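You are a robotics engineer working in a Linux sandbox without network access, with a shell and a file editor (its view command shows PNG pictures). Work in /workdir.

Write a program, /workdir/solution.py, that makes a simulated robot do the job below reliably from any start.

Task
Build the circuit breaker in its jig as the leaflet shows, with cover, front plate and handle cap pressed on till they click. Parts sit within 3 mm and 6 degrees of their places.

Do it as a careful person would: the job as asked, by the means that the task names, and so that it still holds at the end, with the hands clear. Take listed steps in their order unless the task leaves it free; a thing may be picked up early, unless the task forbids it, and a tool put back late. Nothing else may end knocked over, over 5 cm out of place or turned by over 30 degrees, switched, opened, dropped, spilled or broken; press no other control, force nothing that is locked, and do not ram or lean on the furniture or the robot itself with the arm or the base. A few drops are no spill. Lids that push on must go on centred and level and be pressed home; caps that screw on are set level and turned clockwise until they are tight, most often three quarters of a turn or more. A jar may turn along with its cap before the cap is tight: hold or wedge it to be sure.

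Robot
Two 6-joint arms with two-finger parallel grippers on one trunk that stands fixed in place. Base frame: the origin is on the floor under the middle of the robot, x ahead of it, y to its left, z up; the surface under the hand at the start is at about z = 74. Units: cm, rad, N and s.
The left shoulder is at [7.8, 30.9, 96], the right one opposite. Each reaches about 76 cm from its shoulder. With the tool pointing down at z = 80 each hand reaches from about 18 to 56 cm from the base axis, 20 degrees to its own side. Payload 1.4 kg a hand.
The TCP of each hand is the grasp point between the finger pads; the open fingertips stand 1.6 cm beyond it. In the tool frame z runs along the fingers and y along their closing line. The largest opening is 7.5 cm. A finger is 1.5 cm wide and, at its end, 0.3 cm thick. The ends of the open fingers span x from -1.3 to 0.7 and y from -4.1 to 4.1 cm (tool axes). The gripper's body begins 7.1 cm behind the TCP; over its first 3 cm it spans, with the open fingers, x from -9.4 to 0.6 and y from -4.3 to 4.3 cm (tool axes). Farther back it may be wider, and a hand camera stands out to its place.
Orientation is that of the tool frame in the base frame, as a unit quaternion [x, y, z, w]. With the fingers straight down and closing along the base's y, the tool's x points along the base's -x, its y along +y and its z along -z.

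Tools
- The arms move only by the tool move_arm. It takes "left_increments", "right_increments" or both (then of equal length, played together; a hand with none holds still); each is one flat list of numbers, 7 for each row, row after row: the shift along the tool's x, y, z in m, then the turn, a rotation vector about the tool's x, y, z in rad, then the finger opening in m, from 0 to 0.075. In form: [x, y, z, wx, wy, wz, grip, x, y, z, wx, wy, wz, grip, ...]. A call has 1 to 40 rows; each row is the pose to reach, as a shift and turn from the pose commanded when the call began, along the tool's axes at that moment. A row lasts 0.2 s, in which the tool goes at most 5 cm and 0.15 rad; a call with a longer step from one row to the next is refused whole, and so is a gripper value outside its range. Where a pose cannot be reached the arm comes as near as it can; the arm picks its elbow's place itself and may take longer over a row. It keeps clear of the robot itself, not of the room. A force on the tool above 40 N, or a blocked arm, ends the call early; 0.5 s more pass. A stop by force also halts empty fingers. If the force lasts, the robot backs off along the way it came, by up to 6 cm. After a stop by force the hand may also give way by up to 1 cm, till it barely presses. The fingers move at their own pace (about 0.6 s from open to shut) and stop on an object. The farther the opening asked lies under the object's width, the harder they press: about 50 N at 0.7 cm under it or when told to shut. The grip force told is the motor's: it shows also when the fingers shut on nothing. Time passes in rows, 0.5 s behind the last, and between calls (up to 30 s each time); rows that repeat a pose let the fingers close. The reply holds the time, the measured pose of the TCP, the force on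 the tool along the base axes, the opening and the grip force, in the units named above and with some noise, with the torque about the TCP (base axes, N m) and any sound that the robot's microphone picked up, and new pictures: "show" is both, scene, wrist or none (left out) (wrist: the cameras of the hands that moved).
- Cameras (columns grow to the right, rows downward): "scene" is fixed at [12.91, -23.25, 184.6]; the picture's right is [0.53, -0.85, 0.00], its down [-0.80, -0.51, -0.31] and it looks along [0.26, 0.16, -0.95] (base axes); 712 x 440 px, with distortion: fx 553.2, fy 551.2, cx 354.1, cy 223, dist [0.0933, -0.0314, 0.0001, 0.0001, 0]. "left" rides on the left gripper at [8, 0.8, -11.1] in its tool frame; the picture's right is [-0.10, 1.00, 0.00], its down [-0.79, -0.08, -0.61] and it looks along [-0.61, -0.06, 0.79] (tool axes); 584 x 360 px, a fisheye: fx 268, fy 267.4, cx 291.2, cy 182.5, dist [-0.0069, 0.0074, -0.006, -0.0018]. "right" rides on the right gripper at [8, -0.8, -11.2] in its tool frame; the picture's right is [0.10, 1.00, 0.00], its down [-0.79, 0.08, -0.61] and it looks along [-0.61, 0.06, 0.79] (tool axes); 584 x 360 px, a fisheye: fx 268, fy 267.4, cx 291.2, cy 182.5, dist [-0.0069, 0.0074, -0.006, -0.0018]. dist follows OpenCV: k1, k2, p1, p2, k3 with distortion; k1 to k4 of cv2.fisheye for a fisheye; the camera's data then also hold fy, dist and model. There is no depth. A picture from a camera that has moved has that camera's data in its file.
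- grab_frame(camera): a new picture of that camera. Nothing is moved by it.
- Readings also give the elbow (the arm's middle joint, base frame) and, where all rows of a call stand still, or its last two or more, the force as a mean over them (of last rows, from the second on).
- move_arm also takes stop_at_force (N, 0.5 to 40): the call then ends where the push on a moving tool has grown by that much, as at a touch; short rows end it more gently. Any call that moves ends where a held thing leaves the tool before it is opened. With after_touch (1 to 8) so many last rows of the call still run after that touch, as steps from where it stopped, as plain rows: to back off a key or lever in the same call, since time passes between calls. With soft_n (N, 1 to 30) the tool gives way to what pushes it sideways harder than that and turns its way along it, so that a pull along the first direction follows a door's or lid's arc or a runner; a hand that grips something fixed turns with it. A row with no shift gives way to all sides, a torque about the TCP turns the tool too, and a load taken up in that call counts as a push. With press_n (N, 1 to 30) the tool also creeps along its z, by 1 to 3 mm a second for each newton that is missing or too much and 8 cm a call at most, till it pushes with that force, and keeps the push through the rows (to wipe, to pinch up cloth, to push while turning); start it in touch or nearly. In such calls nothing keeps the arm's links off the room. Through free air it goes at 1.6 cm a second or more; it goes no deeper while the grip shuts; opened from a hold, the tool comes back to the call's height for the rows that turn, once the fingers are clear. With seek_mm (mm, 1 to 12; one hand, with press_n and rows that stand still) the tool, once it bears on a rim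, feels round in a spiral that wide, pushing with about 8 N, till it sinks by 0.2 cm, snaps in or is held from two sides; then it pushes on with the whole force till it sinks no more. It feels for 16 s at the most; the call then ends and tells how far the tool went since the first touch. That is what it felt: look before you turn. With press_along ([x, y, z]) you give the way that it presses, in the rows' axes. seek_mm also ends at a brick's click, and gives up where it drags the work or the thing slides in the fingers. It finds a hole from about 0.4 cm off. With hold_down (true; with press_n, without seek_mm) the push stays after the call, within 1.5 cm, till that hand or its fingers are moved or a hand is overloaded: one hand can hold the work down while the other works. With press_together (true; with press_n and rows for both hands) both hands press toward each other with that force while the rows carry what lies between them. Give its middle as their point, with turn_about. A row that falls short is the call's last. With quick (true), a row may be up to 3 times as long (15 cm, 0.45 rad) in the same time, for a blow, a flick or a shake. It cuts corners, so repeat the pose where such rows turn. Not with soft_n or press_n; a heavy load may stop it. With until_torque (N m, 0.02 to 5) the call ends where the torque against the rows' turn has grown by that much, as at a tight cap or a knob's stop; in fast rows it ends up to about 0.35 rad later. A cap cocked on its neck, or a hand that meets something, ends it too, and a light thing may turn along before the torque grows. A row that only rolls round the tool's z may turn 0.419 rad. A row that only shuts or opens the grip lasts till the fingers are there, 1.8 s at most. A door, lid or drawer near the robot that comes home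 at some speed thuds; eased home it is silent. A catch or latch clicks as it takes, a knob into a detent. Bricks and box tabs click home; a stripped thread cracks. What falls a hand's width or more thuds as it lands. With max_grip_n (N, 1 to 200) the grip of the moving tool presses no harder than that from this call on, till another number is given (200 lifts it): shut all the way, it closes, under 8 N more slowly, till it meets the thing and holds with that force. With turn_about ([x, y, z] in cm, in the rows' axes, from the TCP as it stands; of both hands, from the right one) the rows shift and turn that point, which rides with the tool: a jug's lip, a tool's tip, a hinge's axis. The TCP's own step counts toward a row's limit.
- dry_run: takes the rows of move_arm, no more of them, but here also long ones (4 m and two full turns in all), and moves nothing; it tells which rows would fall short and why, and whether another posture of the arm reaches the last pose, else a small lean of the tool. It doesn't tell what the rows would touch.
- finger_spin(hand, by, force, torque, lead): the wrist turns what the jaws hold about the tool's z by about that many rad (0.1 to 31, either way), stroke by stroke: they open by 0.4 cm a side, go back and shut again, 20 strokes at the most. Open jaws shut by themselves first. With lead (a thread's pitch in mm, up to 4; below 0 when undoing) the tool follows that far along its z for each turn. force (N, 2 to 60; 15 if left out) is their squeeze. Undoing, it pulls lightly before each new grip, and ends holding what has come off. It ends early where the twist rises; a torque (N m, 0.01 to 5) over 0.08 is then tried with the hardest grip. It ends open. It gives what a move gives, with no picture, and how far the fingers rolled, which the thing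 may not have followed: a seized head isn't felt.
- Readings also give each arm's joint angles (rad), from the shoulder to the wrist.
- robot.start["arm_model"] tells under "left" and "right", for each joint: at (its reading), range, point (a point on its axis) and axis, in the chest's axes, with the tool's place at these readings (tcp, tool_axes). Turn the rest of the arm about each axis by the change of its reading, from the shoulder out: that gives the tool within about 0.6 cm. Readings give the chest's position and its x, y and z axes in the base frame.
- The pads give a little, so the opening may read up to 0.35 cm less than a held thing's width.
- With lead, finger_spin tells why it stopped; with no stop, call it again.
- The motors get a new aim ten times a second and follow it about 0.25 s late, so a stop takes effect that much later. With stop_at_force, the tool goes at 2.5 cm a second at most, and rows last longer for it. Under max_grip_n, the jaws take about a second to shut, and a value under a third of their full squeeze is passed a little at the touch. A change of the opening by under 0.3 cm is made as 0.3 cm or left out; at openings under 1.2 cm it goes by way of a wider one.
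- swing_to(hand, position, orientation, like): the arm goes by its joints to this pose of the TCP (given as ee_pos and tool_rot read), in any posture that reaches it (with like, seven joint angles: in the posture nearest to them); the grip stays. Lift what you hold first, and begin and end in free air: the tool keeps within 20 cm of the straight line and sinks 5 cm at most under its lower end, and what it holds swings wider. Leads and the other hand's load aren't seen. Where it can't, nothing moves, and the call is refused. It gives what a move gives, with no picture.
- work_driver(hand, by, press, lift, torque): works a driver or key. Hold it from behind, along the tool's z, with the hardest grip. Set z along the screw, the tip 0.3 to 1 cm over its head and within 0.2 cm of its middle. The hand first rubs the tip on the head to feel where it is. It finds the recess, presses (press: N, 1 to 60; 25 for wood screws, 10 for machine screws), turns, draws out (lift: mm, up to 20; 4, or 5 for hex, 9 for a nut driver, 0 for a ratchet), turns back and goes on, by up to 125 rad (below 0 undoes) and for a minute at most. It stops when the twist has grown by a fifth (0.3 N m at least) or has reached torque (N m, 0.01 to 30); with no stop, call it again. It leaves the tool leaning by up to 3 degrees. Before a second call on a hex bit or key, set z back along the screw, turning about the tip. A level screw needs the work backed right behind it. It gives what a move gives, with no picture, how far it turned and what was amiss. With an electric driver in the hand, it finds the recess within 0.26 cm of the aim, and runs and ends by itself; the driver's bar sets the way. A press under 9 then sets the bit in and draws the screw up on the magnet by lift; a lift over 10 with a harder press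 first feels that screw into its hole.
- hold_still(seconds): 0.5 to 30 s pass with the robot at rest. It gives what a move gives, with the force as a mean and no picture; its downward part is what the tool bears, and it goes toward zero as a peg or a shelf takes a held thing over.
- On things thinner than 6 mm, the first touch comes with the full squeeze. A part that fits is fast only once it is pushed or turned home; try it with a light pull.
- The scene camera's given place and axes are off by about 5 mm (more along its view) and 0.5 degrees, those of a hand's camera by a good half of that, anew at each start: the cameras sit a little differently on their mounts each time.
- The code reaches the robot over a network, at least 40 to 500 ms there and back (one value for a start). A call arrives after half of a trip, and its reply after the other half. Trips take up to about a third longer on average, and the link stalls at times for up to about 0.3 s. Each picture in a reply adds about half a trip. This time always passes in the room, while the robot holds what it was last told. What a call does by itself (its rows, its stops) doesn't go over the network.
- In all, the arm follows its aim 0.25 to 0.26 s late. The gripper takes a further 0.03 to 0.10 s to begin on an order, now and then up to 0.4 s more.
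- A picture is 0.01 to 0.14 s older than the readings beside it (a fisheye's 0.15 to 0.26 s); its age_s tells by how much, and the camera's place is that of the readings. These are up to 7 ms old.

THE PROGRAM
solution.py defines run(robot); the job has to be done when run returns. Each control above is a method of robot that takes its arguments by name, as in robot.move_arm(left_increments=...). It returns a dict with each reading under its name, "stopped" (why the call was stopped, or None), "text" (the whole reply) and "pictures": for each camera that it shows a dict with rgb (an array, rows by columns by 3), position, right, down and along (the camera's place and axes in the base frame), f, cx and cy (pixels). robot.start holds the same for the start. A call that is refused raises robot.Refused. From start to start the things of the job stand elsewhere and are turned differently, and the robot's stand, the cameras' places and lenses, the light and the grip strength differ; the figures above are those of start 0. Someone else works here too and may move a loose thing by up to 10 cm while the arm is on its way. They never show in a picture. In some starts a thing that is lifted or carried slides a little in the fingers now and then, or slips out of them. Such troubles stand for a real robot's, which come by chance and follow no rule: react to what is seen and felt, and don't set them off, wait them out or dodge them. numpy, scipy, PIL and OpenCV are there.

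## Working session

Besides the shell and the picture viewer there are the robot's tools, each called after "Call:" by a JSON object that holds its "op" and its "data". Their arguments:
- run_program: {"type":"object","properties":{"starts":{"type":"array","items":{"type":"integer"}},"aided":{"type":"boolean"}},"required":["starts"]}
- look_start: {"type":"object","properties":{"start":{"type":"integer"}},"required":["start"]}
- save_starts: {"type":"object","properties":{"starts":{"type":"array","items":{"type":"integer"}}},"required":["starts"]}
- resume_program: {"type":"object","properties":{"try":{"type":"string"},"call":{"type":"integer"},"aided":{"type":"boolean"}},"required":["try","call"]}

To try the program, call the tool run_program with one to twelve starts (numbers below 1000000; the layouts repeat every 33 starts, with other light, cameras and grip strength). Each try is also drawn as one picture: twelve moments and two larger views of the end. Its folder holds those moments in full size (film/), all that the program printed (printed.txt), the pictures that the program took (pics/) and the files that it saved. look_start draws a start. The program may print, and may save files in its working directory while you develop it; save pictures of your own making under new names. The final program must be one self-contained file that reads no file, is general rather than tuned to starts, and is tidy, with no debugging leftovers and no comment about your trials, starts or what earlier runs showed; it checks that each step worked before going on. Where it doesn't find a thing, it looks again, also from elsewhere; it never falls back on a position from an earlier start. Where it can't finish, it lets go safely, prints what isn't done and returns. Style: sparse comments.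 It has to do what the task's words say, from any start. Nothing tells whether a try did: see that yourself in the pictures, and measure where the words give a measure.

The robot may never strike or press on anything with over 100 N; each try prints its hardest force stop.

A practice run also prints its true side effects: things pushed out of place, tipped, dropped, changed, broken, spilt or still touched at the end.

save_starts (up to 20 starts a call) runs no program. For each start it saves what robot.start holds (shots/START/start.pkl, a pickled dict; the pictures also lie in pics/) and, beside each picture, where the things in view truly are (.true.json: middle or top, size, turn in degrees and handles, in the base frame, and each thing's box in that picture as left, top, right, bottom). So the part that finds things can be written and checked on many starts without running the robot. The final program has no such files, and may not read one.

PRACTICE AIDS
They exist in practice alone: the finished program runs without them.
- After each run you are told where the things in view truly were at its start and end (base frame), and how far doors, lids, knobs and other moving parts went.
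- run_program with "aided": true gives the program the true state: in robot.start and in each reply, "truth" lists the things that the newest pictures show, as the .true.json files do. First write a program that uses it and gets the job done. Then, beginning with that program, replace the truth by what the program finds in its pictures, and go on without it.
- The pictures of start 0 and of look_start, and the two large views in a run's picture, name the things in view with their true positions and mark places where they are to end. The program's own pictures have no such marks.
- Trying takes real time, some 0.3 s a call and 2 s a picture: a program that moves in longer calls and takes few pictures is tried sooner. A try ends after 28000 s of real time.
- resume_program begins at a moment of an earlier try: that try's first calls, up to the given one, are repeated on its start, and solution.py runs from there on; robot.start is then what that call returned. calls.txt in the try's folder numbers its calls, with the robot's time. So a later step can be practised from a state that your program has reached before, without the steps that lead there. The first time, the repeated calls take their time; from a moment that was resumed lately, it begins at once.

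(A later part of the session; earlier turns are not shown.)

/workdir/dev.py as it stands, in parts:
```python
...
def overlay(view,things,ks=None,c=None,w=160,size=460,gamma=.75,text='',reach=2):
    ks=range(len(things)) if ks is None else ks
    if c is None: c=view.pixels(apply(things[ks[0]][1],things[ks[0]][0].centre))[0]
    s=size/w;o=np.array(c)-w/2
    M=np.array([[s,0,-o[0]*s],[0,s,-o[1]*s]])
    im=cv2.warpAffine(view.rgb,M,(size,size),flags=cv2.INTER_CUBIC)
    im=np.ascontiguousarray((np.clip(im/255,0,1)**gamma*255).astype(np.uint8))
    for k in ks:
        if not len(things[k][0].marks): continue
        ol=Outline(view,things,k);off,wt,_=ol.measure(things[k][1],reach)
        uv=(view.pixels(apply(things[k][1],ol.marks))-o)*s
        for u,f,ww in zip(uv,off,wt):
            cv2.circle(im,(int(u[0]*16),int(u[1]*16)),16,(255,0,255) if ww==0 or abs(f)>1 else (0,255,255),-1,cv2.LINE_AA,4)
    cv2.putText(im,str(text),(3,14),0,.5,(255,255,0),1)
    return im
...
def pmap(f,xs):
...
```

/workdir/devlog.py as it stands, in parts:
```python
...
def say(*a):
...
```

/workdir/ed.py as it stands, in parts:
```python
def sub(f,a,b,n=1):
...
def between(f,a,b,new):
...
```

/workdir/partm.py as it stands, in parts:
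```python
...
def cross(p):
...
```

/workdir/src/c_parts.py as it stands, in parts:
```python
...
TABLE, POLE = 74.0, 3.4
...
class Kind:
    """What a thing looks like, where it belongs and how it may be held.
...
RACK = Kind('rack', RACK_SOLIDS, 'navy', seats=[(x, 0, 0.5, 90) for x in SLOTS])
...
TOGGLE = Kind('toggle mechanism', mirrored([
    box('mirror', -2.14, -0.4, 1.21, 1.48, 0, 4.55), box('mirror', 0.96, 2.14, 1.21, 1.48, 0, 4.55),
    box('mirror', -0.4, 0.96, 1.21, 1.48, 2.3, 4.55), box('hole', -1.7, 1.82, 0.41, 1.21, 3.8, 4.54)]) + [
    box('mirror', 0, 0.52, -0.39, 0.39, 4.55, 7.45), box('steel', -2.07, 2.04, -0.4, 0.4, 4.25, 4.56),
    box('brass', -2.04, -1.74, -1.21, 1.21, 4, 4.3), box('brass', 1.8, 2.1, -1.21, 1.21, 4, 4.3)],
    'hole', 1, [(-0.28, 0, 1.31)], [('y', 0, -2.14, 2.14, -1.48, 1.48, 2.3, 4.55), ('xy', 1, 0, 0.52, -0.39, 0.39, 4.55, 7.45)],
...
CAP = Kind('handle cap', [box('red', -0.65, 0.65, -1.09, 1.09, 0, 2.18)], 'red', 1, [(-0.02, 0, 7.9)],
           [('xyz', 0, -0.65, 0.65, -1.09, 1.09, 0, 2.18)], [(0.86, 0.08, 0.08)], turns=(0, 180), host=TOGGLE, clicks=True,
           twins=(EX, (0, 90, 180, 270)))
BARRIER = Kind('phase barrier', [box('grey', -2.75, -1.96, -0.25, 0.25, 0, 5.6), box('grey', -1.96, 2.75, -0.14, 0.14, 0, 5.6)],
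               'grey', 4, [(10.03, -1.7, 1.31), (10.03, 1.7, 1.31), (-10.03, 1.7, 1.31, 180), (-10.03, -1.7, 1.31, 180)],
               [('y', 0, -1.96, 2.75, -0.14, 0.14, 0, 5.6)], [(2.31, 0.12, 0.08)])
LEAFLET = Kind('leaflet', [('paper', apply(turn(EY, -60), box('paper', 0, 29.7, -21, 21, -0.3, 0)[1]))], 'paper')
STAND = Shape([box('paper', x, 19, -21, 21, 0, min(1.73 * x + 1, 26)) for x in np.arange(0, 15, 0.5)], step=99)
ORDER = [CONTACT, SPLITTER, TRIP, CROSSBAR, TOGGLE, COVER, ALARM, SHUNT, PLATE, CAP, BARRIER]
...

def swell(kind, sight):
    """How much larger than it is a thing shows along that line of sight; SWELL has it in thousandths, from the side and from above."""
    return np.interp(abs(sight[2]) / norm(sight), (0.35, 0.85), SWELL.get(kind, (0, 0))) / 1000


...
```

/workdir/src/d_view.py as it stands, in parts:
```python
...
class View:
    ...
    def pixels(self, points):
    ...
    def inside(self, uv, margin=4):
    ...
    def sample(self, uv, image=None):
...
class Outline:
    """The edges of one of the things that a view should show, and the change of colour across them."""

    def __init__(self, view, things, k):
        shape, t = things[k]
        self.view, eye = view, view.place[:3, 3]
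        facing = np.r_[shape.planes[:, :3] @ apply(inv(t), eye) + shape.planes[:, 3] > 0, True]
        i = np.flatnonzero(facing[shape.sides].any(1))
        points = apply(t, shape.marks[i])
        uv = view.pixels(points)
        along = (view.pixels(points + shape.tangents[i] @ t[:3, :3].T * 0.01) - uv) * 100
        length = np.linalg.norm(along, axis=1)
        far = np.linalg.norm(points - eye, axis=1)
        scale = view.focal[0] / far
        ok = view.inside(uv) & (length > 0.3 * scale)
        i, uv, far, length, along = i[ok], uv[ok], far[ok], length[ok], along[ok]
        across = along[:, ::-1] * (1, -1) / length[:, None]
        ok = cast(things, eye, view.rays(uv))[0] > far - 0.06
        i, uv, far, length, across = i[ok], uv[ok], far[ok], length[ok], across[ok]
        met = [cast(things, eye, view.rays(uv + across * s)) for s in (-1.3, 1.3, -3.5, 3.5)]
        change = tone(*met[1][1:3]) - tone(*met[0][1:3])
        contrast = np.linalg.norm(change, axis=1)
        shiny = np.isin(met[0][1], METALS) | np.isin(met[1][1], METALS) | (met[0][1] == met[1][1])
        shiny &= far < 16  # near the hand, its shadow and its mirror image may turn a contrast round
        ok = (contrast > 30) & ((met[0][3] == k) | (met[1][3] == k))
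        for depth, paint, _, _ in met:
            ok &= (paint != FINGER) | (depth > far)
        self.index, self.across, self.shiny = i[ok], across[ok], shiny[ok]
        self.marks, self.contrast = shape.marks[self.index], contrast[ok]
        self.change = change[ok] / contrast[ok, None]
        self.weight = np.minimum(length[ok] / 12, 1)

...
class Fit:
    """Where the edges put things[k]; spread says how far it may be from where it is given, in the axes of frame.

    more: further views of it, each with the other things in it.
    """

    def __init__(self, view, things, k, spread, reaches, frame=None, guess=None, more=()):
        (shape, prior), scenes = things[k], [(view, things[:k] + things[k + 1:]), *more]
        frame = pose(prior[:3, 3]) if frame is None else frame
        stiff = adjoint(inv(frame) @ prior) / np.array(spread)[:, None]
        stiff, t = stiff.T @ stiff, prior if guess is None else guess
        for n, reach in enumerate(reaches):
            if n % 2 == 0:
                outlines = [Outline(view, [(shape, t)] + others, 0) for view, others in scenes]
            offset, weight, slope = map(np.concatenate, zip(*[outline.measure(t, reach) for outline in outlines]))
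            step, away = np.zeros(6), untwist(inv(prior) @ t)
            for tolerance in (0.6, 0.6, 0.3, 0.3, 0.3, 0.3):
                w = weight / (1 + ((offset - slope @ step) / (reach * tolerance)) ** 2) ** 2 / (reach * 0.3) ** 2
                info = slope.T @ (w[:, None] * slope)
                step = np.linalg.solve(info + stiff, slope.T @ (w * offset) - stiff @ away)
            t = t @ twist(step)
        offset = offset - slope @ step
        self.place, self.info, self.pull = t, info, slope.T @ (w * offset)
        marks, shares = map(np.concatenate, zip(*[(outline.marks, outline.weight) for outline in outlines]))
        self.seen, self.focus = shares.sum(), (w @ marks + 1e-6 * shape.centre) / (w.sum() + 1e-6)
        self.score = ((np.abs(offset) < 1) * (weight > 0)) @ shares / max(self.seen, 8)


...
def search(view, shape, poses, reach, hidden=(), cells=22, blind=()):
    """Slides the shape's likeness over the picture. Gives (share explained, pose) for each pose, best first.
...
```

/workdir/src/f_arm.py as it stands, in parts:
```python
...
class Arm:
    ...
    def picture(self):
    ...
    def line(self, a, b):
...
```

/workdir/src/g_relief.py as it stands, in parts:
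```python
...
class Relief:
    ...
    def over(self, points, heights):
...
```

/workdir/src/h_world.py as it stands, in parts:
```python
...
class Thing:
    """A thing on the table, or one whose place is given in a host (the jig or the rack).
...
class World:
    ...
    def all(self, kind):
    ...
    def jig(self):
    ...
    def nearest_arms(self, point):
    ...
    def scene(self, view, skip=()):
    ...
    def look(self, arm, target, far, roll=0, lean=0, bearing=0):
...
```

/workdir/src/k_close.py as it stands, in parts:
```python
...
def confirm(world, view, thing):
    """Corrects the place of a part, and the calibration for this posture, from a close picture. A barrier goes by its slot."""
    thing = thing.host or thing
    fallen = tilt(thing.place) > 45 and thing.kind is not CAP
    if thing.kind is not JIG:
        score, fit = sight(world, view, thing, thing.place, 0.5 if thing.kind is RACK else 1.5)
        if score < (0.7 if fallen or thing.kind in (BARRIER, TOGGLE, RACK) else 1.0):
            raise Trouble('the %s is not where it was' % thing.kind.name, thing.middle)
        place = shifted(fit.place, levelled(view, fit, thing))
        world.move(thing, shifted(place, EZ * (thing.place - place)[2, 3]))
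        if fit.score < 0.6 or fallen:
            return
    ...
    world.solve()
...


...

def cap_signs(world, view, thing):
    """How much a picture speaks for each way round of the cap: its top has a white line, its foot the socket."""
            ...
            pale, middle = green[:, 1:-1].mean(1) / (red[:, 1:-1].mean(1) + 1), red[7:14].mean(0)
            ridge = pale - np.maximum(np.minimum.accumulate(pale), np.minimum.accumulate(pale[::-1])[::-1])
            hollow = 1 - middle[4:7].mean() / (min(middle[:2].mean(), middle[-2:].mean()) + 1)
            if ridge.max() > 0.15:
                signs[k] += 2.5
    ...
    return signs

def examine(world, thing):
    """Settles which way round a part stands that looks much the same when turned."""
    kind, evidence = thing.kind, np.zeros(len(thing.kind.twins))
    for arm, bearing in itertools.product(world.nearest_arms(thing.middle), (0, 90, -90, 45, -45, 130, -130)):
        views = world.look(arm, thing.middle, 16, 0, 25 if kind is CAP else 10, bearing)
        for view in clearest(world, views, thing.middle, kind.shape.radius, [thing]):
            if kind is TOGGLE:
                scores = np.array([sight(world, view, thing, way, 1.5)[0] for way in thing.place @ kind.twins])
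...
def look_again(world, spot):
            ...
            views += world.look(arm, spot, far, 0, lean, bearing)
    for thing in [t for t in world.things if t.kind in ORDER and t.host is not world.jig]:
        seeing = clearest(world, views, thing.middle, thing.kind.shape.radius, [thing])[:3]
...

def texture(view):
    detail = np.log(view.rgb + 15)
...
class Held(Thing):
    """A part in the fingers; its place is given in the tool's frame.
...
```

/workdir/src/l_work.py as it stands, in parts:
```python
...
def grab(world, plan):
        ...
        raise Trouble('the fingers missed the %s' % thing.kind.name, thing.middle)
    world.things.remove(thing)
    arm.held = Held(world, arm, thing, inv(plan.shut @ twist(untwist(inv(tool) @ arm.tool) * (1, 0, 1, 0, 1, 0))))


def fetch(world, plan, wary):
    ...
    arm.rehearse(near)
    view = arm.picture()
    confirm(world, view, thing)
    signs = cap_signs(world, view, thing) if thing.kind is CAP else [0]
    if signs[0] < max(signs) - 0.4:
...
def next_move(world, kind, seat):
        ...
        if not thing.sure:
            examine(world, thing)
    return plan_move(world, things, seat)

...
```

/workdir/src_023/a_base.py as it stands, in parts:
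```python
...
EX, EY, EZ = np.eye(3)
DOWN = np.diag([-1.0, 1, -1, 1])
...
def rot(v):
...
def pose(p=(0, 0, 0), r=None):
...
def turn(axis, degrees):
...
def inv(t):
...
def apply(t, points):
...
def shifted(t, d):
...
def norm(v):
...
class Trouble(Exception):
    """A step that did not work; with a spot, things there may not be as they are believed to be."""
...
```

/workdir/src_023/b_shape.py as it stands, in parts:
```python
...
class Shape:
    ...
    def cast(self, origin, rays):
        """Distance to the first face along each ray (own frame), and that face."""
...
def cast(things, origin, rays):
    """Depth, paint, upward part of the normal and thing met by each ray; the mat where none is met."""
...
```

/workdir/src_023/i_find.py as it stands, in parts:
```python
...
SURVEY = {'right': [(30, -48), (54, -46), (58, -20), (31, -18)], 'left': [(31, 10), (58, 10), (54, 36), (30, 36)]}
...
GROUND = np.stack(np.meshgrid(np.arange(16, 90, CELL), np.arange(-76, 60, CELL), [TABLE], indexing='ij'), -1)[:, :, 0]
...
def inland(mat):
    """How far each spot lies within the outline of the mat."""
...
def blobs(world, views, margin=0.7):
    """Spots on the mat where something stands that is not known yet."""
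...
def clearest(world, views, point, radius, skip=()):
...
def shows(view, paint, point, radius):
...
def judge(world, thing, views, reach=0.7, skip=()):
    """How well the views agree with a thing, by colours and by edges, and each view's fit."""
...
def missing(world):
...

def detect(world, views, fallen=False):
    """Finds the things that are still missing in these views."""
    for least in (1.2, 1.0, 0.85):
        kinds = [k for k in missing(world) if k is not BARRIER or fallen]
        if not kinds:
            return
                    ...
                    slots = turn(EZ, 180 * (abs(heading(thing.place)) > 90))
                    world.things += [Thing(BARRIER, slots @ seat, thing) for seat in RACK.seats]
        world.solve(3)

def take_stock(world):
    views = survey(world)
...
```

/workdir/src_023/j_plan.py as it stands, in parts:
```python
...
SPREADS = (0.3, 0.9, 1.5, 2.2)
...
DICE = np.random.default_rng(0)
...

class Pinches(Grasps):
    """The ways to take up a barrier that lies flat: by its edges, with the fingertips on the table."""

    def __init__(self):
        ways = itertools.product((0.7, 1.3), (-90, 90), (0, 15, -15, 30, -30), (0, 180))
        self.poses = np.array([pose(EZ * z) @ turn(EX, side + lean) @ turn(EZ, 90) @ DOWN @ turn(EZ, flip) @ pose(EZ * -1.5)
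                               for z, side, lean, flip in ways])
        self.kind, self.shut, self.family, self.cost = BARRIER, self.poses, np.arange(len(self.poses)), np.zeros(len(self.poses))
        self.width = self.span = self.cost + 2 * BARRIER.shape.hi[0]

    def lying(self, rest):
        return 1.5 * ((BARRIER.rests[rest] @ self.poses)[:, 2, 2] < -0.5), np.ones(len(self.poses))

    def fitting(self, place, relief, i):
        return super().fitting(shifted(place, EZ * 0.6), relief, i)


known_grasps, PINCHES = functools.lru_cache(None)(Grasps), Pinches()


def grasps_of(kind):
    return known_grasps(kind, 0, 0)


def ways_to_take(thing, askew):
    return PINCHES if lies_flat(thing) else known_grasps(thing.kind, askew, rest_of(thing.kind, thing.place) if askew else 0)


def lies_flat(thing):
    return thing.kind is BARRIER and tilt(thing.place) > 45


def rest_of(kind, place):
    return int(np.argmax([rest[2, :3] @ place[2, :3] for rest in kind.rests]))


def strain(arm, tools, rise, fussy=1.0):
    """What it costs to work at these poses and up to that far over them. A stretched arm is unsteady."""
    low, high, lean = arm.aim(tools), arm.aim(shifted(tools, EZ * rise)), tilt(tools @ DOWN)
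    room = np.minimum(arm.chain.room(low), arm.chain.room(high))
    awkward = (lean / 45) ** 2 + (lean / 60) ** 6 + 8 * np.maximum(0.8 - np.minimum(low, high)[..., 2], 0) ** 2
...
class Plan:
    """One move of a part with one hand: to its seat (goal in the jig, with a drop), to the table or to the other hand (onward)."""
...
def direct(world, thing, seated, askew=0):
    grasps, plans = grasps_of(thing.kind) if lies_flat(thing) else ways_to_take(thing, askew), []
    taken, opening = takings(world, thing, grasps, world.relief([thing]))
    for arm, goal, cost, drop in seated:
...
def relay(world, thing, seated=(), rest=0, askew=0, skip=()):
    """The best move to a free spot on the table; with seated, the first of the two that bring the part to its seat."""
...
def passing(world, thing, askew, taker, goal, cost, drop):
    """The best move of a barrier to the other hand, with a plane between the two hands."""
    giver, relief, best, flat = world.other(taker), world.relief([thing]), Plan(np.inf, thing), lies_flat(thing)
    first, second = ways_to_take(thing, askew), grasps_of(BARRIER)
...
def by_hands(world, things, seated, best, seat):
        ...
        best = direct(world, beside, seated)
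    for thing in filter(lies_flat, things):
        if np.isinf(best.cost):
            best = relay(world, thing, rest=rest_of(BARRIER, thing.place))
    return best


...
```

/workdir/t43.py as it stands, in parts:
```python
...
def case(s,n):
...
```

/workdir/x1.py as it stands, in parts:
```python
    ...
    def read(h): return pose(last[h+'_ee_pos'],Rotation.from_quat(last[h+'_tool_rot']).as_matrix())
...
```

```bash
cd /workdir && python3 t43.py 2>&1 | tail -20; for s in 1 2 3 4 6 7 12 19 22 32; do echo "== $s: $(grep -c TROUBLE runs/022_start$s/say.txt) troubles; $(grep -h 'Stopped\|built\|Not sure' runs/022_start$s/printed.txt | cut -c1-120)"; done; cat src/g_relief.py
```

```text
1:55 n3 tot109 sc0.60 lean0 low0.36 at[-4.1 -0.   3.2] 2s
1:101 n3 tot140 sc0.75 lean4 low-0.07 at[1.  2.4 3.6] 2s
2:54 n3 tot102 sc0.46 lean1 low0.64 at[ 3.5 -0.2  3.5] 2s
2:108 n3 tot103 sc0.48 lean1 low0.32 at[-1.8 -0.3  3.3] 2s
3:55 n3 tot114 sc0.40 lean18 low0.56 at[2.  1.8 3.8] 2s
4:54 n3 tot133 sc0.57 lean28 low1.99 at[-2.4 -0.3  4.7] 2s
4:145 n3 tot233 sc0.81 lean82 low-0.29 at[-3.3  4.5  0.3] 2s
6:55 n3 tot129 sc0.47 lean2 low-0.05 at[ 3.1 10.7  2.8] 2s
6:100 n3 tot192 sc0.72 lean42 low0.13 at[-1.5  0.1  2.5] 2s
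7:55 n3 tot143 sc0.55 lean13 low-0.24 at[-3.2 -4.2  3. ] 2s
7:153 n3 tot158 sc0.58 lean67 low-0.18 at[7.  0.9 1.3] 2s
12:56 n3 tot146 sc0.74 lean0 low0.31 at[-4.1 -0.4  3.1] 2s
12:101 n3 tot138 sc0.75 lean4 low0.46 at[ 4.8 -0.9  3.3] 2s
19:54 n3 tot72 sc0.39 lean7 low-0.30 at[ 4.6 13.9  3.6] 2s
19:180 n3 tot111 sc0.55 lean0 low1.39 at[-1.1 -0.5  4.3] 2s
22:54 n3 tot160 sc0.73 lean2 low0.62 at[-1.4 -0.2  3.5] 2s
22:134 n3 tot141 sc0.54 lean2 low0.07 at[ 2.5 11.1  3.1] 2s
32:68 n3 tot144 sc0.70 lean0 low0.03 at[3.5 0.4 2.9] 2s
32:144 n3 tot183 sc0.63 lean45 low-0.28 at[-1.2  7.5  2. ] 2s
== 1: 12 troubles; Stopped: it cannot be taken hold of where it lies. Not fitted: phase barrier, phase barrier.
== 2: 13 troubles; Stopped: no phase barrier is to be seen. Not fitted: phase barrier, phase barrier.
== 3: 9 troubles; Stopped: the fingers missed the phase barrier. Not fitted: phase barrier, phase barrier, phase barrier, phase barrier.
== 4: 15 troubles; Stopped: it cannot be taken hold of where it lies. Not fitted: phase barrier, phase barrier.
== 6: 16 troubles; Stopped: it cannot be taken hold of where it lies. Not fitted: phase barrier.
== 7: 16 troubles; Stopped: the fingers missed the phase barrier. Not fitted: phase barrier, phase barrier.
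== 12: 13 troubles; Stopped: it cannot be taken hold of where it lies. Not fitted: phase barrier, phase barrier.
== 19: 12 troubles; Stopped: the fingers missed the phase barrier. Not fitted: phase barrier.
== 22: 15 troubles; Stopped: it cannot be taken hold of where it lies. Not fitted: phase barrier, phase barrier.
== 32: 14 troubles; Stopped: it cannot be taken hold of where it lies. Not fitted: phase barrier, phase barrier.


# ---------------------------------------------------------------- free room

def lattice(x0, x1, y0, y1, z0, z1, step):
    ticks = [np.linspace(a, b, int((b - a) / step + 0.9) + 1) for a, b in ((x0, x1), (y0, y1), (z0, z1))]
    points = np.array(list(itertools.product(*ticks)))
    return points[((points == (x0, y0, z0)) | (points == (x1, y1, z1))).any(1)]


FINGER_POINTS = np.array([(x, y, z) for z in np.r_[1.63:0:-0.2, -0.1:-1.5:-0.3, -2:-6.2:-0.7] for near, far, inner, outer in [finger_at(z)]
                          for x in np.linspace(far - 0.2, near, int((near - far) / 0.3) + 2) for y in (inner, outer)])
HAND_POINTS = np.vstack([lattice(-9.4, 0.8, -4.6, 4.6, -10, -7, 1.6), lattice(6.3, 9.7, -2.4, 2.4, -13.5, -10, 1.6),
                         lattice(0.8, 6.3, -1, 1, -12, -10.5, 1.6), lattice(-8.5, 0, -4.5, 4.5, -26, -12, 2.5)])
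TRUNK = [v for _, v in [box('black', 0, 16.3, -43, 43, 0, 87)] + mirrored([peg('black', (6, 30, 0), 9, 101)])]


def finger_points(opening):
    half = FINGER_POINTS + np.multiply.outer(opening, EY / 2)[..., None, :]
    return np.concatenate([half, half * (1, -1, 1)], -2)


class Relief:
    """The height of whatever stands over each spot of the table, each thing grown by its margin."""

    CELL, CORNER, SIZE = 0.1, np.array([0.0, -90.0]), (1100, 1800)

    def __init__(self, things):
        self.fine = np.full(self.SIZE, TABLE, np.float32)
        solids = [(v, 0) for v in TRUNK] + [(apply(place, v) + EZ * margin * (margin > self.CELL), margin)
                                            for shape, place, margin in things for v in shape.solids]
        for v, margin in sorted(solids, key=lambda s: s[0][:, 2].max()):
            hull = cv2.convexHull(((v[:, :2] - self.CORNER)[:, ::-1] * 16 / self.CELL).astype(np.int32))
            cv2.fillConvexPoly(self.fine, hull, float(v[:, 2].max()), shift=4)
            if margin >= self.CELL:
                cv2.polylines(self.fine, [hull], True, float(v[:, 2].max()), int(2 * margin / self.CELL), shift=4)
        self.wide = cv2.dilate(self.fine, np.ones((21, 21), np.uint8))

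    def over(self, points, heights):
        cells = np.rint((points[..., :2] - self.CORNER) / self.CELL).astype(int)
        row, column = np.clip(cells[..., 0], 0, self.SIZE[0] - 1), np.clip(cells[..., 1], 0, self.SIZE[1] - 1)
        return (points[..., 2] - heights[row, column]).min(-1)

    def gap(self, tools, opening):
        """How far the hand could sink from each of these poses."""
        if tools.ndim > 2 and len(tools) > 100:
            return np.concatenate([self.gap(tools[k:k + 100], opening[k:k + 100] if np.ndim(opening) else opening)
                                   for k in range(0, len(tools), 100)])
        return np.minimum(self.over(apply(tools, finger_points(opening)), self.fine),
                          self.over(apply(tools, HAND_POINTS), self.wide) - 0.6)

    def holding(self, tools, width):
        """The same for fingers that hold a part and have to let go of it."""
        return np.minimum(self.gap(tools, np.maximum(width - 0.2, 0)), self.gap(tools, width + 0.5))

    def air(self, arm, tools):
        """The same, with a wide berth and with what the hand holds."""
        points = [HAND_POINTS, finger_points(max(arm.opening, arm.grip))[::5]]
        if arm.held:
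            points.append(apply(arm.held.place, arm.held.kind.shape.marks[::4]))
        return self.over(apply(tools, np.vstack(points)), self.wide)

    def headroom(self, arm, tool):
        """How far over a pose a stroke has to begin."""
        return max(0.5 - self.air(arm, np.array([tool, arm.true(arm.aim(tool) - RUN_UP * (1, 0, 0, 0, 1, 1))])).min(), 1.5)


def route(arm, goal, relief):
    """A path of joint readings to a pose: up, across and down; drawn in on the way where need be."""
    start, chain = arm.tool, arm.chain
    for least, drawn_in, rise in itertools.product((-0.1, -9), (False, True), (0, 1.5, 3, 5, 7, 10, 13, 17)):
        level = max(start[2, 3], goal[2, 3]) + rise
        for low in (True, False):
            tops = [shifted(t, EZ * (rise if low else level - t[2, 3])) for t in (start, goal)]
            stops = [arm.aim(t) for t in tops]
            if drawn_in:
                stops[1:1] = [chain.inverse(shifted(turn(EZ, np.degrees(q[0])) @ shifted(DOWN, (28, 0, 0)),
                                                    (*chain.base[:2], 100))) for q in stops]
            across = np.vstack([np.linspace(a, b, int(np.abs(a - b).max() * 40) + 2) for a, b in zip(stops, stops[1:])])
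            if chain.room(across).min() > least and relief.air(arm, arm.true(chain.within(across))).min() > 1.5:
                return chain.within(np.vstack([arm.line(start, tops[0]), across, arm.line(tops[1], goal)]))
    raise OutOfReach('no free way for the %s hand' % arm.side)
```

```bash
cd /workdir && cat > t44.py <<'E'
import dev;dev.LOUD=False
from dev import *
import t43
mid=pose(BARRIER.shape.centre)
TW=np.array([mid@turn(EY,a)@inv(mid) for a in (0,90,180,270)])
def lines(world,view,thing):
    eye,out=view.place[:3,3],[]
    x,z=np.meshgrid(np.arange(-2.56,-1.3,0.04),np.arange(0.5,5.2,0.2))
    for place in thing.place@TW:
        ahead=apply(inv(place),eye)-(-1.96,0,2.8)
        points=apply(place,np.stack([x,0*x+0.14*np.sign(ahead[1]),z],-1))
        far=np.linalg.norm(points-eye,axis=2);uv=view.pixels(points).reshape(*x.shape,2)
        clear=(cast(world.scene(view,[thing]),eye,((points-eye)/far[...,None]).reshape(-1,3))[0].reshape(far.shape)>far)&view.inside(uv)
        rows=clear.all(1)
        px=0.11*ahead[0]/norm(ahead)*view.focal[0]/norm(ahead);face=abs(ahead[1])/norm(ahead)
        if rows.sum()<6: out.append((px,face,rows.sum(),0,0,None));continue
        p=np.median(np.log(view.sample(uv).sum(2)[rows]+30),0)
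        r=[]
        for q in (p,-p):
            ridge=q-np.maximum(np.minimum.accumulate(q),np.minimum.accumulate(q[::-1])[::-1])
            r.append(ridge[6:-8].max())
        out.append((px,face,rows.sum(),r[0],r[1],p))
    return out
def job(c):
    w,views,spot=t43.case(*c);R=[]
    for t in w.all(BARRIER):
        if t.host is w.jig: continue
        for v in views:
            f=Fit(v,[(BARRIER.shape,t.place)]+w.scene(v,[t]),0,(0.3,0.3,0.2,0.01,0.01,0.02),(4,3,2,2))
            old=t.local;t.local=inv(t.host.place)@f.place
            if f.score>0.4: R+=[(k,*o[:5]) for k,o in enumerate(lines(w,v,t))]
            t.local=old
    return R
if __name__=='__main__':
    R=np.array([x for r in pmap(job,t43.CASES) for x in r]);R=R[R[:,3]>=6]
    for k in range(4):
        for lo,hi in((-9,0),(0,.3),(.3,.6),(.6,2)):
            for f0,f1 in((0,.25),(.25,1)):
                m=(R[:,0]==k)&(R[:,1]>lo)&(R[:,1]<=hi)&(R[:,2]>f0)&(R[:,2]<=f1)
                if m.any(): print(k,(lo,hi),(f0,f1),m.sum(),'bright',np.percentile(R[m,4]*100,[10,50,90]).round(1),'dark',np.percentile(R[m,5]*100,[10,50,90]).round(1))
E
python3 t44.py
```

```text
concurrent.futures.process._RemoteTraceback: 
"""
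Traceback (most recent call last):
  File "/workdir/t44.py", line 30, in job
    old=t.local;t.local=inv(t.host.place)@f.place
                            ^^^^^^^^^^^^
AttributeError: 'NoneType' object has no attribute 'place'
"""

The above exception was the direct cause of the following exception:

Traceback (most recent call last):
  File "/workdir/t44.py", line 35, in <module>
    R=np.array([x for r in pmap(job,t43.CASES) for x in r]);R=R[R[:,3]>=6]
                           ~~~~^^^^^^^^^^^^^^^
  File "/workdir/dev.py", line 132, in pmap
    with ProcessPoolExecutor(2,mp_context=multiprocessing.get_context('spawn'),max_tasks_per_child=1) as p: return list(p.map(f,xs))
                                                                                                                   ~~~~^^^^^^^^^^^^^
AttributeError: 'NoneType' object has no attribute 'place'
```

```bash
cd /workdir && sed -i 's/if t.host is w.jig: continue/if t.host is w.jig or not t.host: continue/' t44.py && python3 t44.py 2>&1 | tail -40
```

```text
0 (-9, 0) (0, 0.25) 13 bright [0.1 1.  4.6] dark [0.1 1.  6.2]
0 (-9, 0) (0.25, 1) 39 bright [0.  1.1 4.7] dark [ 0.3  2.5 10.5]
0 (0, 0.3) (0, 0.25) 4 bright [0.5 0.7 1.3] dark [0.5 2.9 6. ]
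0 (0, 0.3) (0.25, 1) 22 bright [0.  0.1 2.1] dark [0.  0.8 3.6]
0 (0.3, 0.6) (0, 0.25) 12 bright [0.3 1.9 5.9] dark [ 1.   6.4 16.4]
0 (0.3, 0.6) (0.25, 1) 8 bright [0.  1.5 5.8] dark [ 5.3 10.  12.3]
0 (0.6, 2) (0, 0.25) 7 bright [0.1 1.1 6.2] dark [ 0.7  1.1 19.5]
0 (0.6, 2) (0.25, 1) 4 bright [1.4 2.5 3.4] dark [ 5.3  9.3 10.3]
1 (-9, 0) (0, 0.25) 33 bright [0.  0.  0.5] dark [0.  0.  0.6]
1 (-9, 0) (0.25, 1) 77 bright [0.  0.  0.6] dark [0.  0.  0.5]
2 (-9, 0) (0, 0.25) 6 bright [0.3 0.8 1.8] dark [0.8 3.8 7.8]
2 (-9, 0) (0.25, 1) 19 bright [0.  0.6 1.8] dark [0.  1.3 3.4]
2 (0, 0.3) (0, 0.25) 1 bright [1.2 1.2 1.2] dark [1.1 1.1 1.1]
2 (0, 0.3) (0.25, 1) 27 bright [0.2 1.  2.4] dark [0.2 1.  3.3]
2 (0.3, 0.6) (0, 0.25) 2 bright [0.2 1.2 2.1] dark [0.3 1.5 2.8]
2 (0.3, 0.6) (0.25, 1) 15 bright [0.  0.5 2.1] dark [0.  0.6 2.1]
2 (0.6, 2) (0, 0.25) 9 bright [0.  0.  1.4] dark [0.  0.4 1.5]
2 (0.6, 2) (0.25, 1) 9 bright [0.  0.5 1.5] dark [0.  0.1 0.6]
3 (0.3, 0.6) (0.25, 1) 1 bright [0. 0. 0.] dark [0. 0. 0.]
3 (0.6, 2) (0, 0.25) 21 bright [0.  0.3 1.7] dark [0.  0.5 2.7]
3 (0.6, 2) (0.25, 1) 43 bright [0.  0.6 2.9] dark [0.  0.4 2.5]
```

```bash
cd /workdir && cat ed.py && python3 - <<'E'
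from ed import *
sub('c',"""               [('y', 0, -1.96, 2.75, -0.14, 0.14, 0, 5.6)], [(2.31, 0.12, 0.08)])""",
"""               [('y', 0, -1.96, 2.75, -0.14, 0.14, 0, 5.6)], [(2.31, 0.12, 0.08)], twins=(EY, (0, 90, 180, 270)))""")
sub('i',"""def detect(world, views, fallen=False):
    \"\"\"Finds the things that are still missing in these views.\"\"\"
    for least in (1.2, 1.0, 0.85):
        kinds = [k for k in missing(world) if k is not BARRIER or fallen]
""","""def detect(world, views, fallen=False):
    \"\"\"Finds the things that are still missing in these views.\"\"\"
    for least in (1.2, 1.0, 0.85):
        kinds = [k for k in missing(world) if k is not BARRIER]
""")
sub('i',"Thing(BARRIER, slots @ seat, thing) for","Thing(BARRIER, slots @ seat, thing, True) for")
sub('i',"""def take_stock(world):""","""def fit_barrier(world, views, place, spread, reaches, skip=()):
    first, *more = [(view, world.scene(view, skip)) for view in views]
    return Fit(first[0], [(BARRIER.shape, place)] + first[1], spread, reaches, pose(apply(place, BARRIER.shape.centre)), more=more)


def barrier_fits(world, views, spot):
    \"\"\"The readings of the views as a barrier near a spot, which may stand, lean or lie, on the table or on other things.\"\"\"
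    shape, views = BARRIER.shape, clearest(world, views, spot + EZ * 3, BARRIER.shape.radius)[:4]
    poses = [pose(spot + EZ * 2.5) @ turn(EZ, yaw) @ turn(EX, lean) @ turn(EY, spin) @ pose(-shape.centre)
             for lean, spin, yaw in itertools.product(range(0, 91, 15), (0, 30, 60), range(0, 360, 15))
             if (lean > 0 or yaw < 180) and (lean < 90 or yaw < 90 and not spin)]
    for view in views[:3]:
        eye = view.place[:3, 3]
        found = search(view, shape, poses, 8, world.scene(view), 14, [(shape, t.place) for t in world.all(BARRIER)])
        found.sort(key=lambda f: -f[0] * (abs(f[1][:3, 1] @ (spot - eye)) / norm(spot - eye) + 0.1))
        for (likeness, t), floor in itertools.product(found[:4], (0.2, 1.5, 4, 7)):
            ray = apply(t, shape.centre) - eye
            t = shifted(t, ray * (TABLE + floor - apply(t, shape.points)[:, 2].min()) / ray[2])
            if likeness > 0.2:
                yield fit_barrier(world, views, t, (1, 1, 1, 0.3, 0.3, 0.3), (14, 10, 8, 6, 4, 3, 2, 2))


def detect_barrier(world, views, spots):
    \"\"\"Finds a barrier that has left the rack, near these spots or wherever something unknown shows.\"\"\"
    spots = [spot * (1, 1, 0) + EZ * TABLE for spot in spots + [t.middle for t in world.all(RACK)] + blobs(world, views)]
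    spots = [spot for k, spot in enumerate(spots) if all(norm(spot - other) > 4 for other in spots[:k])]
    relief = world.relief(world.all(RACK) + world.all(BARRIER))
    for fit in sorted((fit for spot in spots for fit in barrier_fits(world, views, spot)), key=lambda f: -f.score * f.seen):
        thing = Thing(BARRIER, fit.place)
        sunk = relief.over(apply(fit.place, BARRIER.shape.marks)[:, None], relief.fine) < -1
        on_mat = world.inland.flat[np.linalg.norm(GROUND - thing.middle, axis=2).argmin()] > 0
        say('   barrier? %.2f %d' % (fit.score, fit.score * fit.seen), thing.middle, 'lean %.0f' % np.degrees(np.arcsin(abs(fit.place[2, 1]))), '%.2f' % sunk.mean(), on_mat)
        if fit.score * fit.seen < 80:
            return
        if on_mat and sunk.mean() < 0.25 and all(norm(thing.middle - t.middle) > 0.8 for t in world.all(BARRIER)):
            world.things.append(thing)
            return


def detect_missing(world, views, spots):
    for fallen in (False, True):
        detect(world, views, fallen)
    for _ in range(BARRIER.count):
        before = len(world.things)
        if BARRIER in missing(world):
            detect_barrier(world, views, spots)
        if len(world.things) == before:
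            break
    say('   looked; missing', [k.name for k in missing(world)])


def take_stock(world):""")
E
grep -n "Fit(" src/*.py | cut -c1-190
```

```text
def sub(f,a,b,n=1):
    f='/workdir/'+(f if '.' in f else __import__('glob').glob('/workdir/src/%s_*.py'%f)[0][9:])
    s=open(f).read();assert a in s,(f,a);open(f,'w').write(s.replace(a,b) if n==0 else s.replace(a,b,n))
def between(f,a,b,new):
    f='/workdir/'+(f if '.' in f else __import__('glob').glob('/workdir/src/%s_*.py'%f)[0][9:])
    s=open(f).read();i=s.index(a);j=s.index(b,i+1) if b else len(s);open(f,'w').write(s[:i]+new+s[j:])
src/h_world.py:98:        return Fit(view, shapes, 0, spread, reaches, guess=guess)
src/i_find.py:21:        fit = Fit(view, [(hand(round(view.opening, 1), 'black'), np.eye(4))], 0, np.r_[[0.3] * 3, [0.006] * 3],
src/i_find.py:32:    fit = Fit(view, [(JIG.shape, near)] + hidden, 0, (2, 2, 2, 0.08, 0.08, 0.08), (8, 6, 4, 3, 2, 2))
src/i_find.py:160:        fit = Fit(view, [(shape, thing.place)] + hidden, 0, (0.6, 0.6, 0.15, 0.008, 0.008, 0.15), (4, 3, 2, 2), guess=guess)
src/i_find.py:243:    return Fit(first[0], [(BARRIER.shape, place)] + first[1], spread, reaches, pose(apply(place, BARRIER.shape.centre)), more=more)
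src/k_close.py:24:    fit = Fit(view, [(shape, place)] + hidden, 0, (2, 2, 0.25, 0.004, 0.004, 0.3), (6, 4, 3, 2, 2, 2), guess=guess)
src/k_close.py:42:    fit = Fit(view, world.case(view), 0, (0.6, 0.6, 0.4, 0.008, 0.008, 0.02), (8, 6, 4, 3, 2, 2))
src/k_close.py:175:        return Fit(view, [self.shown(view)] + world.scene(view, [self]), 0, spread, (8, 6, 4, 3, 2, 2), frame, guess)
src/k_close.py:281:        fit = Fit(view, [(held.kind.shape, place)] + hidden, 0, (0.4, 0.1, 0.2, 0.003, 0.02, 0.006), (8, 6, 4, 3, 2, 2))
src/k_close.py:302:    fit = Fit(view, shapes, 0, (0.3, 0.3, 0.2, 0.004, 0.004, 0.008), reaches, frame)
src/k_close.py:305:            fit = max([fit] + [Fit(view, shapes, 0, (0.6, 0.6, 0.3, 0.006, 0.006, 0.012), reaches, frame, shifted(jig.place, step * d))
src/k_close.py:314:        fit = Fit(view, shapes, 0, (0.06, 0.06, 0.002, 0.0002, 0.0002, 0.01), reaches[2:])
src/k_close.py:327:        fit = Fit(view, [(shape, seat)] + hidden, 0, (0.3, 0.3, 0.3, 0.05, 0.05, 0.05), (8, 6, 4, 3, 2, 2))
src/k_close.py:330:            fit = max([fit] + [Fit(view, [(shape, seat)] + hidden, 0, (1, 1, 1, 0.2, 0.2, 0.2), (6, 4, 3, 2, 2, 2), guess=guess)
src/k_close.py:374:        fit = Fit(view, [(thing.kind.shape, jig @ thing.local)] + world.scene(view, [thing]), 0,
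```

```bash
cd /workdir && python3 - <<'E'
from ed import *
import re,glob
for f in ('h_world','i_find','k_close'):
    p='src/%s.py'%f;s=open(p).read()
    s2=re.sub(r"(Fit\(view, [^\n]*?), 0,( |\n)(\(|spread|np\.r_|\s+\()",r"\1,\2\3",s)
    open(p,'w').write(s2)
sub('d','''    """The edges of one of the things that a view should show, and the change of colour across them."""

    def __init__(self, view, things, k):
        shape, t = things[k]''','''    """The edges of the first of the things that a view should show, and the change of colour across them."""

    def __init__(self, view, things):
        shape, t = things[0]''')
sub('d',"((met[0][3] == k) | (met[1][3] == k))","((met[0][3] == 0) | (met[1][3] == 0))")
sub('d','"""Where the edges put things[k];','"""Where the edges put the first of the things;')
sub('d',"""    def __init__(self, view, things, k, spread, reaches, frame=None, guess=None, more=()):
        (shape, prior), scenes = things[k], [(view, things[:k] + things[k + 1:]), *more]""","""    def __init__(self, view, things, spread, reaches, frame=None, guess=None, more=()):
        (shape, prior), scenes = things[0], [(view, things[1:]), *more]""")
sub('d',"Outline(view, [(shape, t)] + others, 0)","Outline(view, [(shape, t)] + others)")
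sub('dev.py',"ol=Outline(view,things,k)","ol=Outline(view,[things[k]]+things[:k]+things[k+1:])")

sub('k','''def examine(world, thing):
    """Settles which way round a part stands that looks much the same when turned."""
    kind, evidence = thing.kind, np.zeros(len(thing.kind.twins))
    for arm, bearing in itertools.product(world.nearest_arms(thing.middle), (0, 90, -90, 45, -45, 130, -130)):
        views = world.look(arm, thing.middle, 16, 0, 25 if kind is CAP else 10, bearing)
        for view in clearest(world, views, thing.middle, kind.shape.radius, [thing]):
            if kind is TOGGLE:''','''def spine_signs(world, view, square, thing):
    """How much a picture speaks for each way round of a barrier: the step of its spine shows as a thin line."""
    x, z = np.meshgrid(np.arange(-2.56, -1.3, 0.04), np.arange(0.5, 5.2, 0.2))
    eye, signs = view.place[:3, 3], np.zeros(4)
    for k, place in enumerate(square @ BARRIER.twins):
        ahead = apply(inv(place), eye) - (-1.96, 0, 2.8)
        points = apply(place, np.stack([x, 0 * x + 0.14 * np.sign(ahead[1]), z], -1)).reshape(-1, 3)
        far, uv = np.linalg.norm(points - eye, axis=1), view.pixels(points)
        clear = view.inside(uv) & (cast(world.scene(view, [thing]), eye, (points - eye) / far[:, None])[0] > far)
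        rows = clear.reshape(x.shape).all(1)
        if rows.sum() > 5 and ahead[0] > 0.2 * norm(ahead) and abs(ahead[1]) > 0.3 * norm(ahead):
            light = np.median(np.log(view.sample(uv.reshape(*x.shape, 2)).sum(2)[rows] + 30), 0)
            signs[k] = np.clip(max(ridge(light)[6:-8].max(), ridge(-light)[6:-8].max()) / 0.04 - 1, -0.6, 1.5)
    return signs


def examine_barrier(world, thing):
    """Settles how a loose barrier lies and where its spine is."""
    views, evidence = [], np.array([0.1, 0, 0.1, 0]) * (1 - 2 * abs(thing.place[2, 0]))
    for arm, bearing in itertools.product(world.nearest_arms(thing.middle), (0, 90, -90, 45, -45, 130, -130)):
        for view in clearest(world, world.look(arm, thing.middle, 17, 0, 20, bearing), thing.middle, 2, [thing]):
            fit = fit_barrier(world, [view], thing.place, (0.5, 0.5, 0.3, 0.06, 0.06, 0.06), (12, 8, 6, 4, 3, 2, 2), [thing])
            views.append(view)
            evidence += spine_signs(world, view, fit.place, thing) * (fit.score > 0.35)
            say('   examine barrier %.2f %d' % (fit.score, fit.seen), evidence)
        if len(views) > 2 and np.diff(np.sort(evidence))[-1] > 1:
            break
    place = thing.place @ BARRIER.twins[evidence.argmax()]
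    fit = views and fit_barrier(world, views, place, (0.5, 0.5, 0.3, 0.1, 0.1, 0.1), (12, 8, 6, 4, 3, 2, 2), [thing])
    if not fit or fit.score < 0.3:
        raise Trouble('the phase barrier is not where it was', thing.middle)
    say('   barrier %.2f' % fit.score, (fit.place - place)[:3, 3], fit.place[2, :3])
    thing.local, thing.sure = fit.place, True
    if (fit.place[2, 2] < 0) == stands(fit.place):
        thing.local = fit.place @ CAPSIZE


def examine(world, thing):
    """Settles which way round a part stands that looks much the same when turned."""
    kind, evidence = thing.kind, np.zeros(len(thing.kind.twins))
    for arm, bearing in itertools.product(world.nearest_arms(thing.middle), (0, 90, -90, 45, -45, 130, -130)):
        views = world.look(arm, thing.middle, 16, 0, 25 if kind is CAP else 10, bearing)
        for view in clearest(world, views, thing.middle, kind.shape.radius, [thing]):
            if kind is TOGGLE:''')
sub('k','''def cap_signs(world''','''def ridge(profile):
    return profile - np.maximum(np.minimum.accumulate(profile), np.minimum.accumulate(profile[::-1])[::-1])


def cap_signs(world''')
sub('k',"""            ridge = pale - np.maximum(np.minimum.accumulate(pale), np.minimum.accumulate(pale[::-1])[::-1])
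""","")
sub('k',"if ridge.max() > 0.15:","if ridge(pale).max() > 0.15:")
between('k',"    for thing in [t for t in world.things if t.kind in ORDER and t.host is not world.jig]:","def texture",
'''    spots = [spot]
    for thing in [t for t in world.things if t.kind in ORDER and t.host is not world.jig]:
        seeing = clearest(world, views, thing.middle, thing.kind.shape.radius, [thing])[:3]
        if seeing and norm(thing.middle - spot) < 18:
            score, fits = judge(world, thing, seeing, 1.0)
            say('   still there?', thing.kind.name, thing.middle, '%.2f' % score, np.array([fit.score for fit in fits]))
            if max(fit.score for fit in fits) < 0.4 if thing.host else score < 1.0 or norm((thing.middle - spot)[:2]) < 1:
                world.things.remove(thing)
                spots.append(thing.middle)
    detect_missing(world, views, spots)


def look_everywhere(world):
    """Looks over the whole table for what is missing, from other places each time."""
    views = [view for arm in world.arms for spot in SURVEY[arm.side]
             for view in world.look(arm, np.r_[spot + DICE.uniform(-5, 5, 2), TABLE], 28, DICE.uniform(-40, 40))]
    detect_missing(world, views, [world.jig.middle])


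''')
sub('k',"thing.kind in (BARRIER, TOGGLE, RACK)","thing.kind in (TOGGLE, RACK)")
sub('c','''LEAFLET = Kind(''','''CAPSIZE = pose(2 * BARRIER.shape.centre * EZ) @ turn(EX, 180)
LEAFLET = Kind(''')
sub('c','''def swell(kind''','''def stands(place):
    """Whether a barrier stands on an edge, with its spine at one side."""
    return abs(place[2, 1]) < 0.5 and abs(place[2, 0]) < 0.6


def swell(kind''')

between('j',"class Pinches(Grasps):","def rest_of",'''class Pinches(Grasps):
    """The ways to take up a barrier that has fallen over: by its edges, with the fingertips on the table."""

    def __init__(self):
        ways = itertools.product((0.7, 1.3), (-90, 90), range(-45, 46, 15), (0, 180))
        self.poses = np.array([pose(EZ * z) @ turn(EX, side + lean) @ turn(EZ, 90) @ DOWN @ turn(EZ, flip) @ pose(EZ * -1.5)
                               for z, side, lean, flip in ways])
        self.kind, self.shut, self.family, self.cost = BARRIER, self.poses, np.arange(len(self.poses)), np.zeros(len(self.poses))
        self.width = self.span = self.cost + 2 * BARRIER.shape.hi[0]

    def lying(self, rest):
        return np.full(len(self.poses), SPREADS[-1]), np.ones(len(self.poses))

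    def fitting(self, place, relief, i):
        cost, opening = super().fitting(shifted(place, EZ * 0.6), relief, i)
        return np.where((abs(place[2, 0]) < 0.35) & ((place @ self.poses[i])[:, 2, 2] < -0.6), cost, np.inf), opening


known_grasps, PINCHES = functools.lru_cache(None)(Grasps), Pinches()


def grasps_of(kind):
    return known_grasps(kind, 0, 0)


def righted(place):
    """Where the fingers leave a barrier that leans a little, as they shut on its top."""
    top = pose(apply(place, (0, 0, 5)))
    upright = top @ pose(r=rot(np.cross(place[:3, 1], EZ) * -np.arcsin(place[2, 1]) / np.hypot(*place[:2, 1]))) @ inv(top) @ place
    return shifted(upright, EZ * (place - upright)[2, 3])


def ways_to_take(thing, askew):
    if has_fallen(thing):
        return PINCHES
    ways = known_grasps(thing.kind, askew, rest_of(thing.kind, thing.place) if askew else 0)
    if is_stray(thing):
        ways, lying = copy.copy(ways), ways.lying
        ways.poses, ways.lying = inv(thing.place) @ righted(thing.place) @ ways.poses, lying
    return ways


def is_stray(thing):
    return thing.kind is BARRIER and not thing.host


def has_fallen(thing):
    return is_stray(thing) and not (stands(thing.place) and thing.place[2, 2] > 0)


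''')
sub('j',"""    grasps, plans = grasps_of(thing.kind) if lies_flat(thing) else ways_to_take(thing, askew), []
""","""    if has_fallen(thing):
        return Plan(np.inf, thing)
    grasps, plans = ways_to_take(thing, askew), []
""")
sub('j',"Plan(np.inf, thing), lies_flat(thing)","Plan(np.inf, thing), has_fallen(thing)")
sub('j',"""    for thing in filter(lies_flat, things):
        if np.isinf(best.cost):
            best = relay(world, thing, rest=rest_of(BARRIER, thing.place))
    return best
""","""    for thing in filter(is_stray, things):
        ways = sorted(thing.place @ BARRIER.twins, key=lambda t: t[2, 2] + 0.1 * DICE.random())
        for way in ways:
            if np.isinf(best.cost):
                thing.local, thing.sure = way, False
                best = relay(world, thing, rest=int(np.argmax([rest[2, 1] * way[2, 1] for rest in BARRIER.rests])))
    return best
""")
sub('l',"""    view = arm.picture()
    confirm(world, view, thing)
    signs""","""    if is_stray(thing):
        return grab(world, plan)
    view = arm.picture()
    confirm(world, view, thing)
    signs""")
sub('l',"""    world.things.remove(thing)
    arm.held = Held(""","""    world.things.remove(thing)
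    for other in filter(is_stray, world.things):
        other.sure &= norm(other.middle - thing.middle) > 8
    arm.held = Held(""")
sub('l',"""            examine(world, thing)
""","""            (examine_barrier if kind is BARRIER else examine)(world, thing)
""")
E
grep -n "Fit(" src/*.py | grep ", 0,[ ]*[(s]\|, 0,$" | cut -c1-150; grep -n "lies_flat" src/*.py; sed -n 1,110p src/a_base.py | grep -n "def \|class "
./py <<'E'
print(BARRIER.shape.centre,[r[2,:3].round(2) for r in BARRIER.rests])
t=turn(EZ,30)@turn(EX,20);print(righted(t).round(2),apply(t,(0,0,5)),apply(righted(t),(0,0,5)))
t=turn(EZ,30)@turn(EX,-20);print(righted(t).round(2))
E
```

```text
19:def skew(v):
23:def rot(v):
31:def rotvec(r):
39:def pose(p=(0, 0, 0), r=None):
47:def turn(axis, degrees):
51:def inv(t):
58:def apply(t, points):
65:def twist(d):
69:def untwist(t):
73:def adjoint(t):
79:def shifted(t, d):
85:def heading(t):
89:def tilt(t):
93:def wrap(degrees):
97:def norm(v):
101:class Trouble(Exception):
104:    def __init__(self, text, spot=None):
109:class OutOfReach(Trouble):
[0.  0.  2.8] [array([0., 0., 1.]), array([1., 0., 0.]), array([-0.,  0., -1.]), array([-0.02,  1.  ,  0.  ]), array([-0.02, -1.  ,  0.  ]), array([-1.,  0.,  0.])]
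[[ 0.87 -0.5   0.    0.86]
 [ 0.5   0.87 -0.   -1.48]
 [ 0.    0.    1.    0.  ]
 [ 0.    0.    0.    1.  ]] [ 0.86 -1.48  4.7 ] [ 0.86 -1.48  5.  ]
[[ 0.87 -0.5  -0.   -0.86]
 [ 0.5   0.87  0.    1.48]
 [-0.   -0.    1.    0.  ]
 [ 0.    0.    0.    1.  ]]
```

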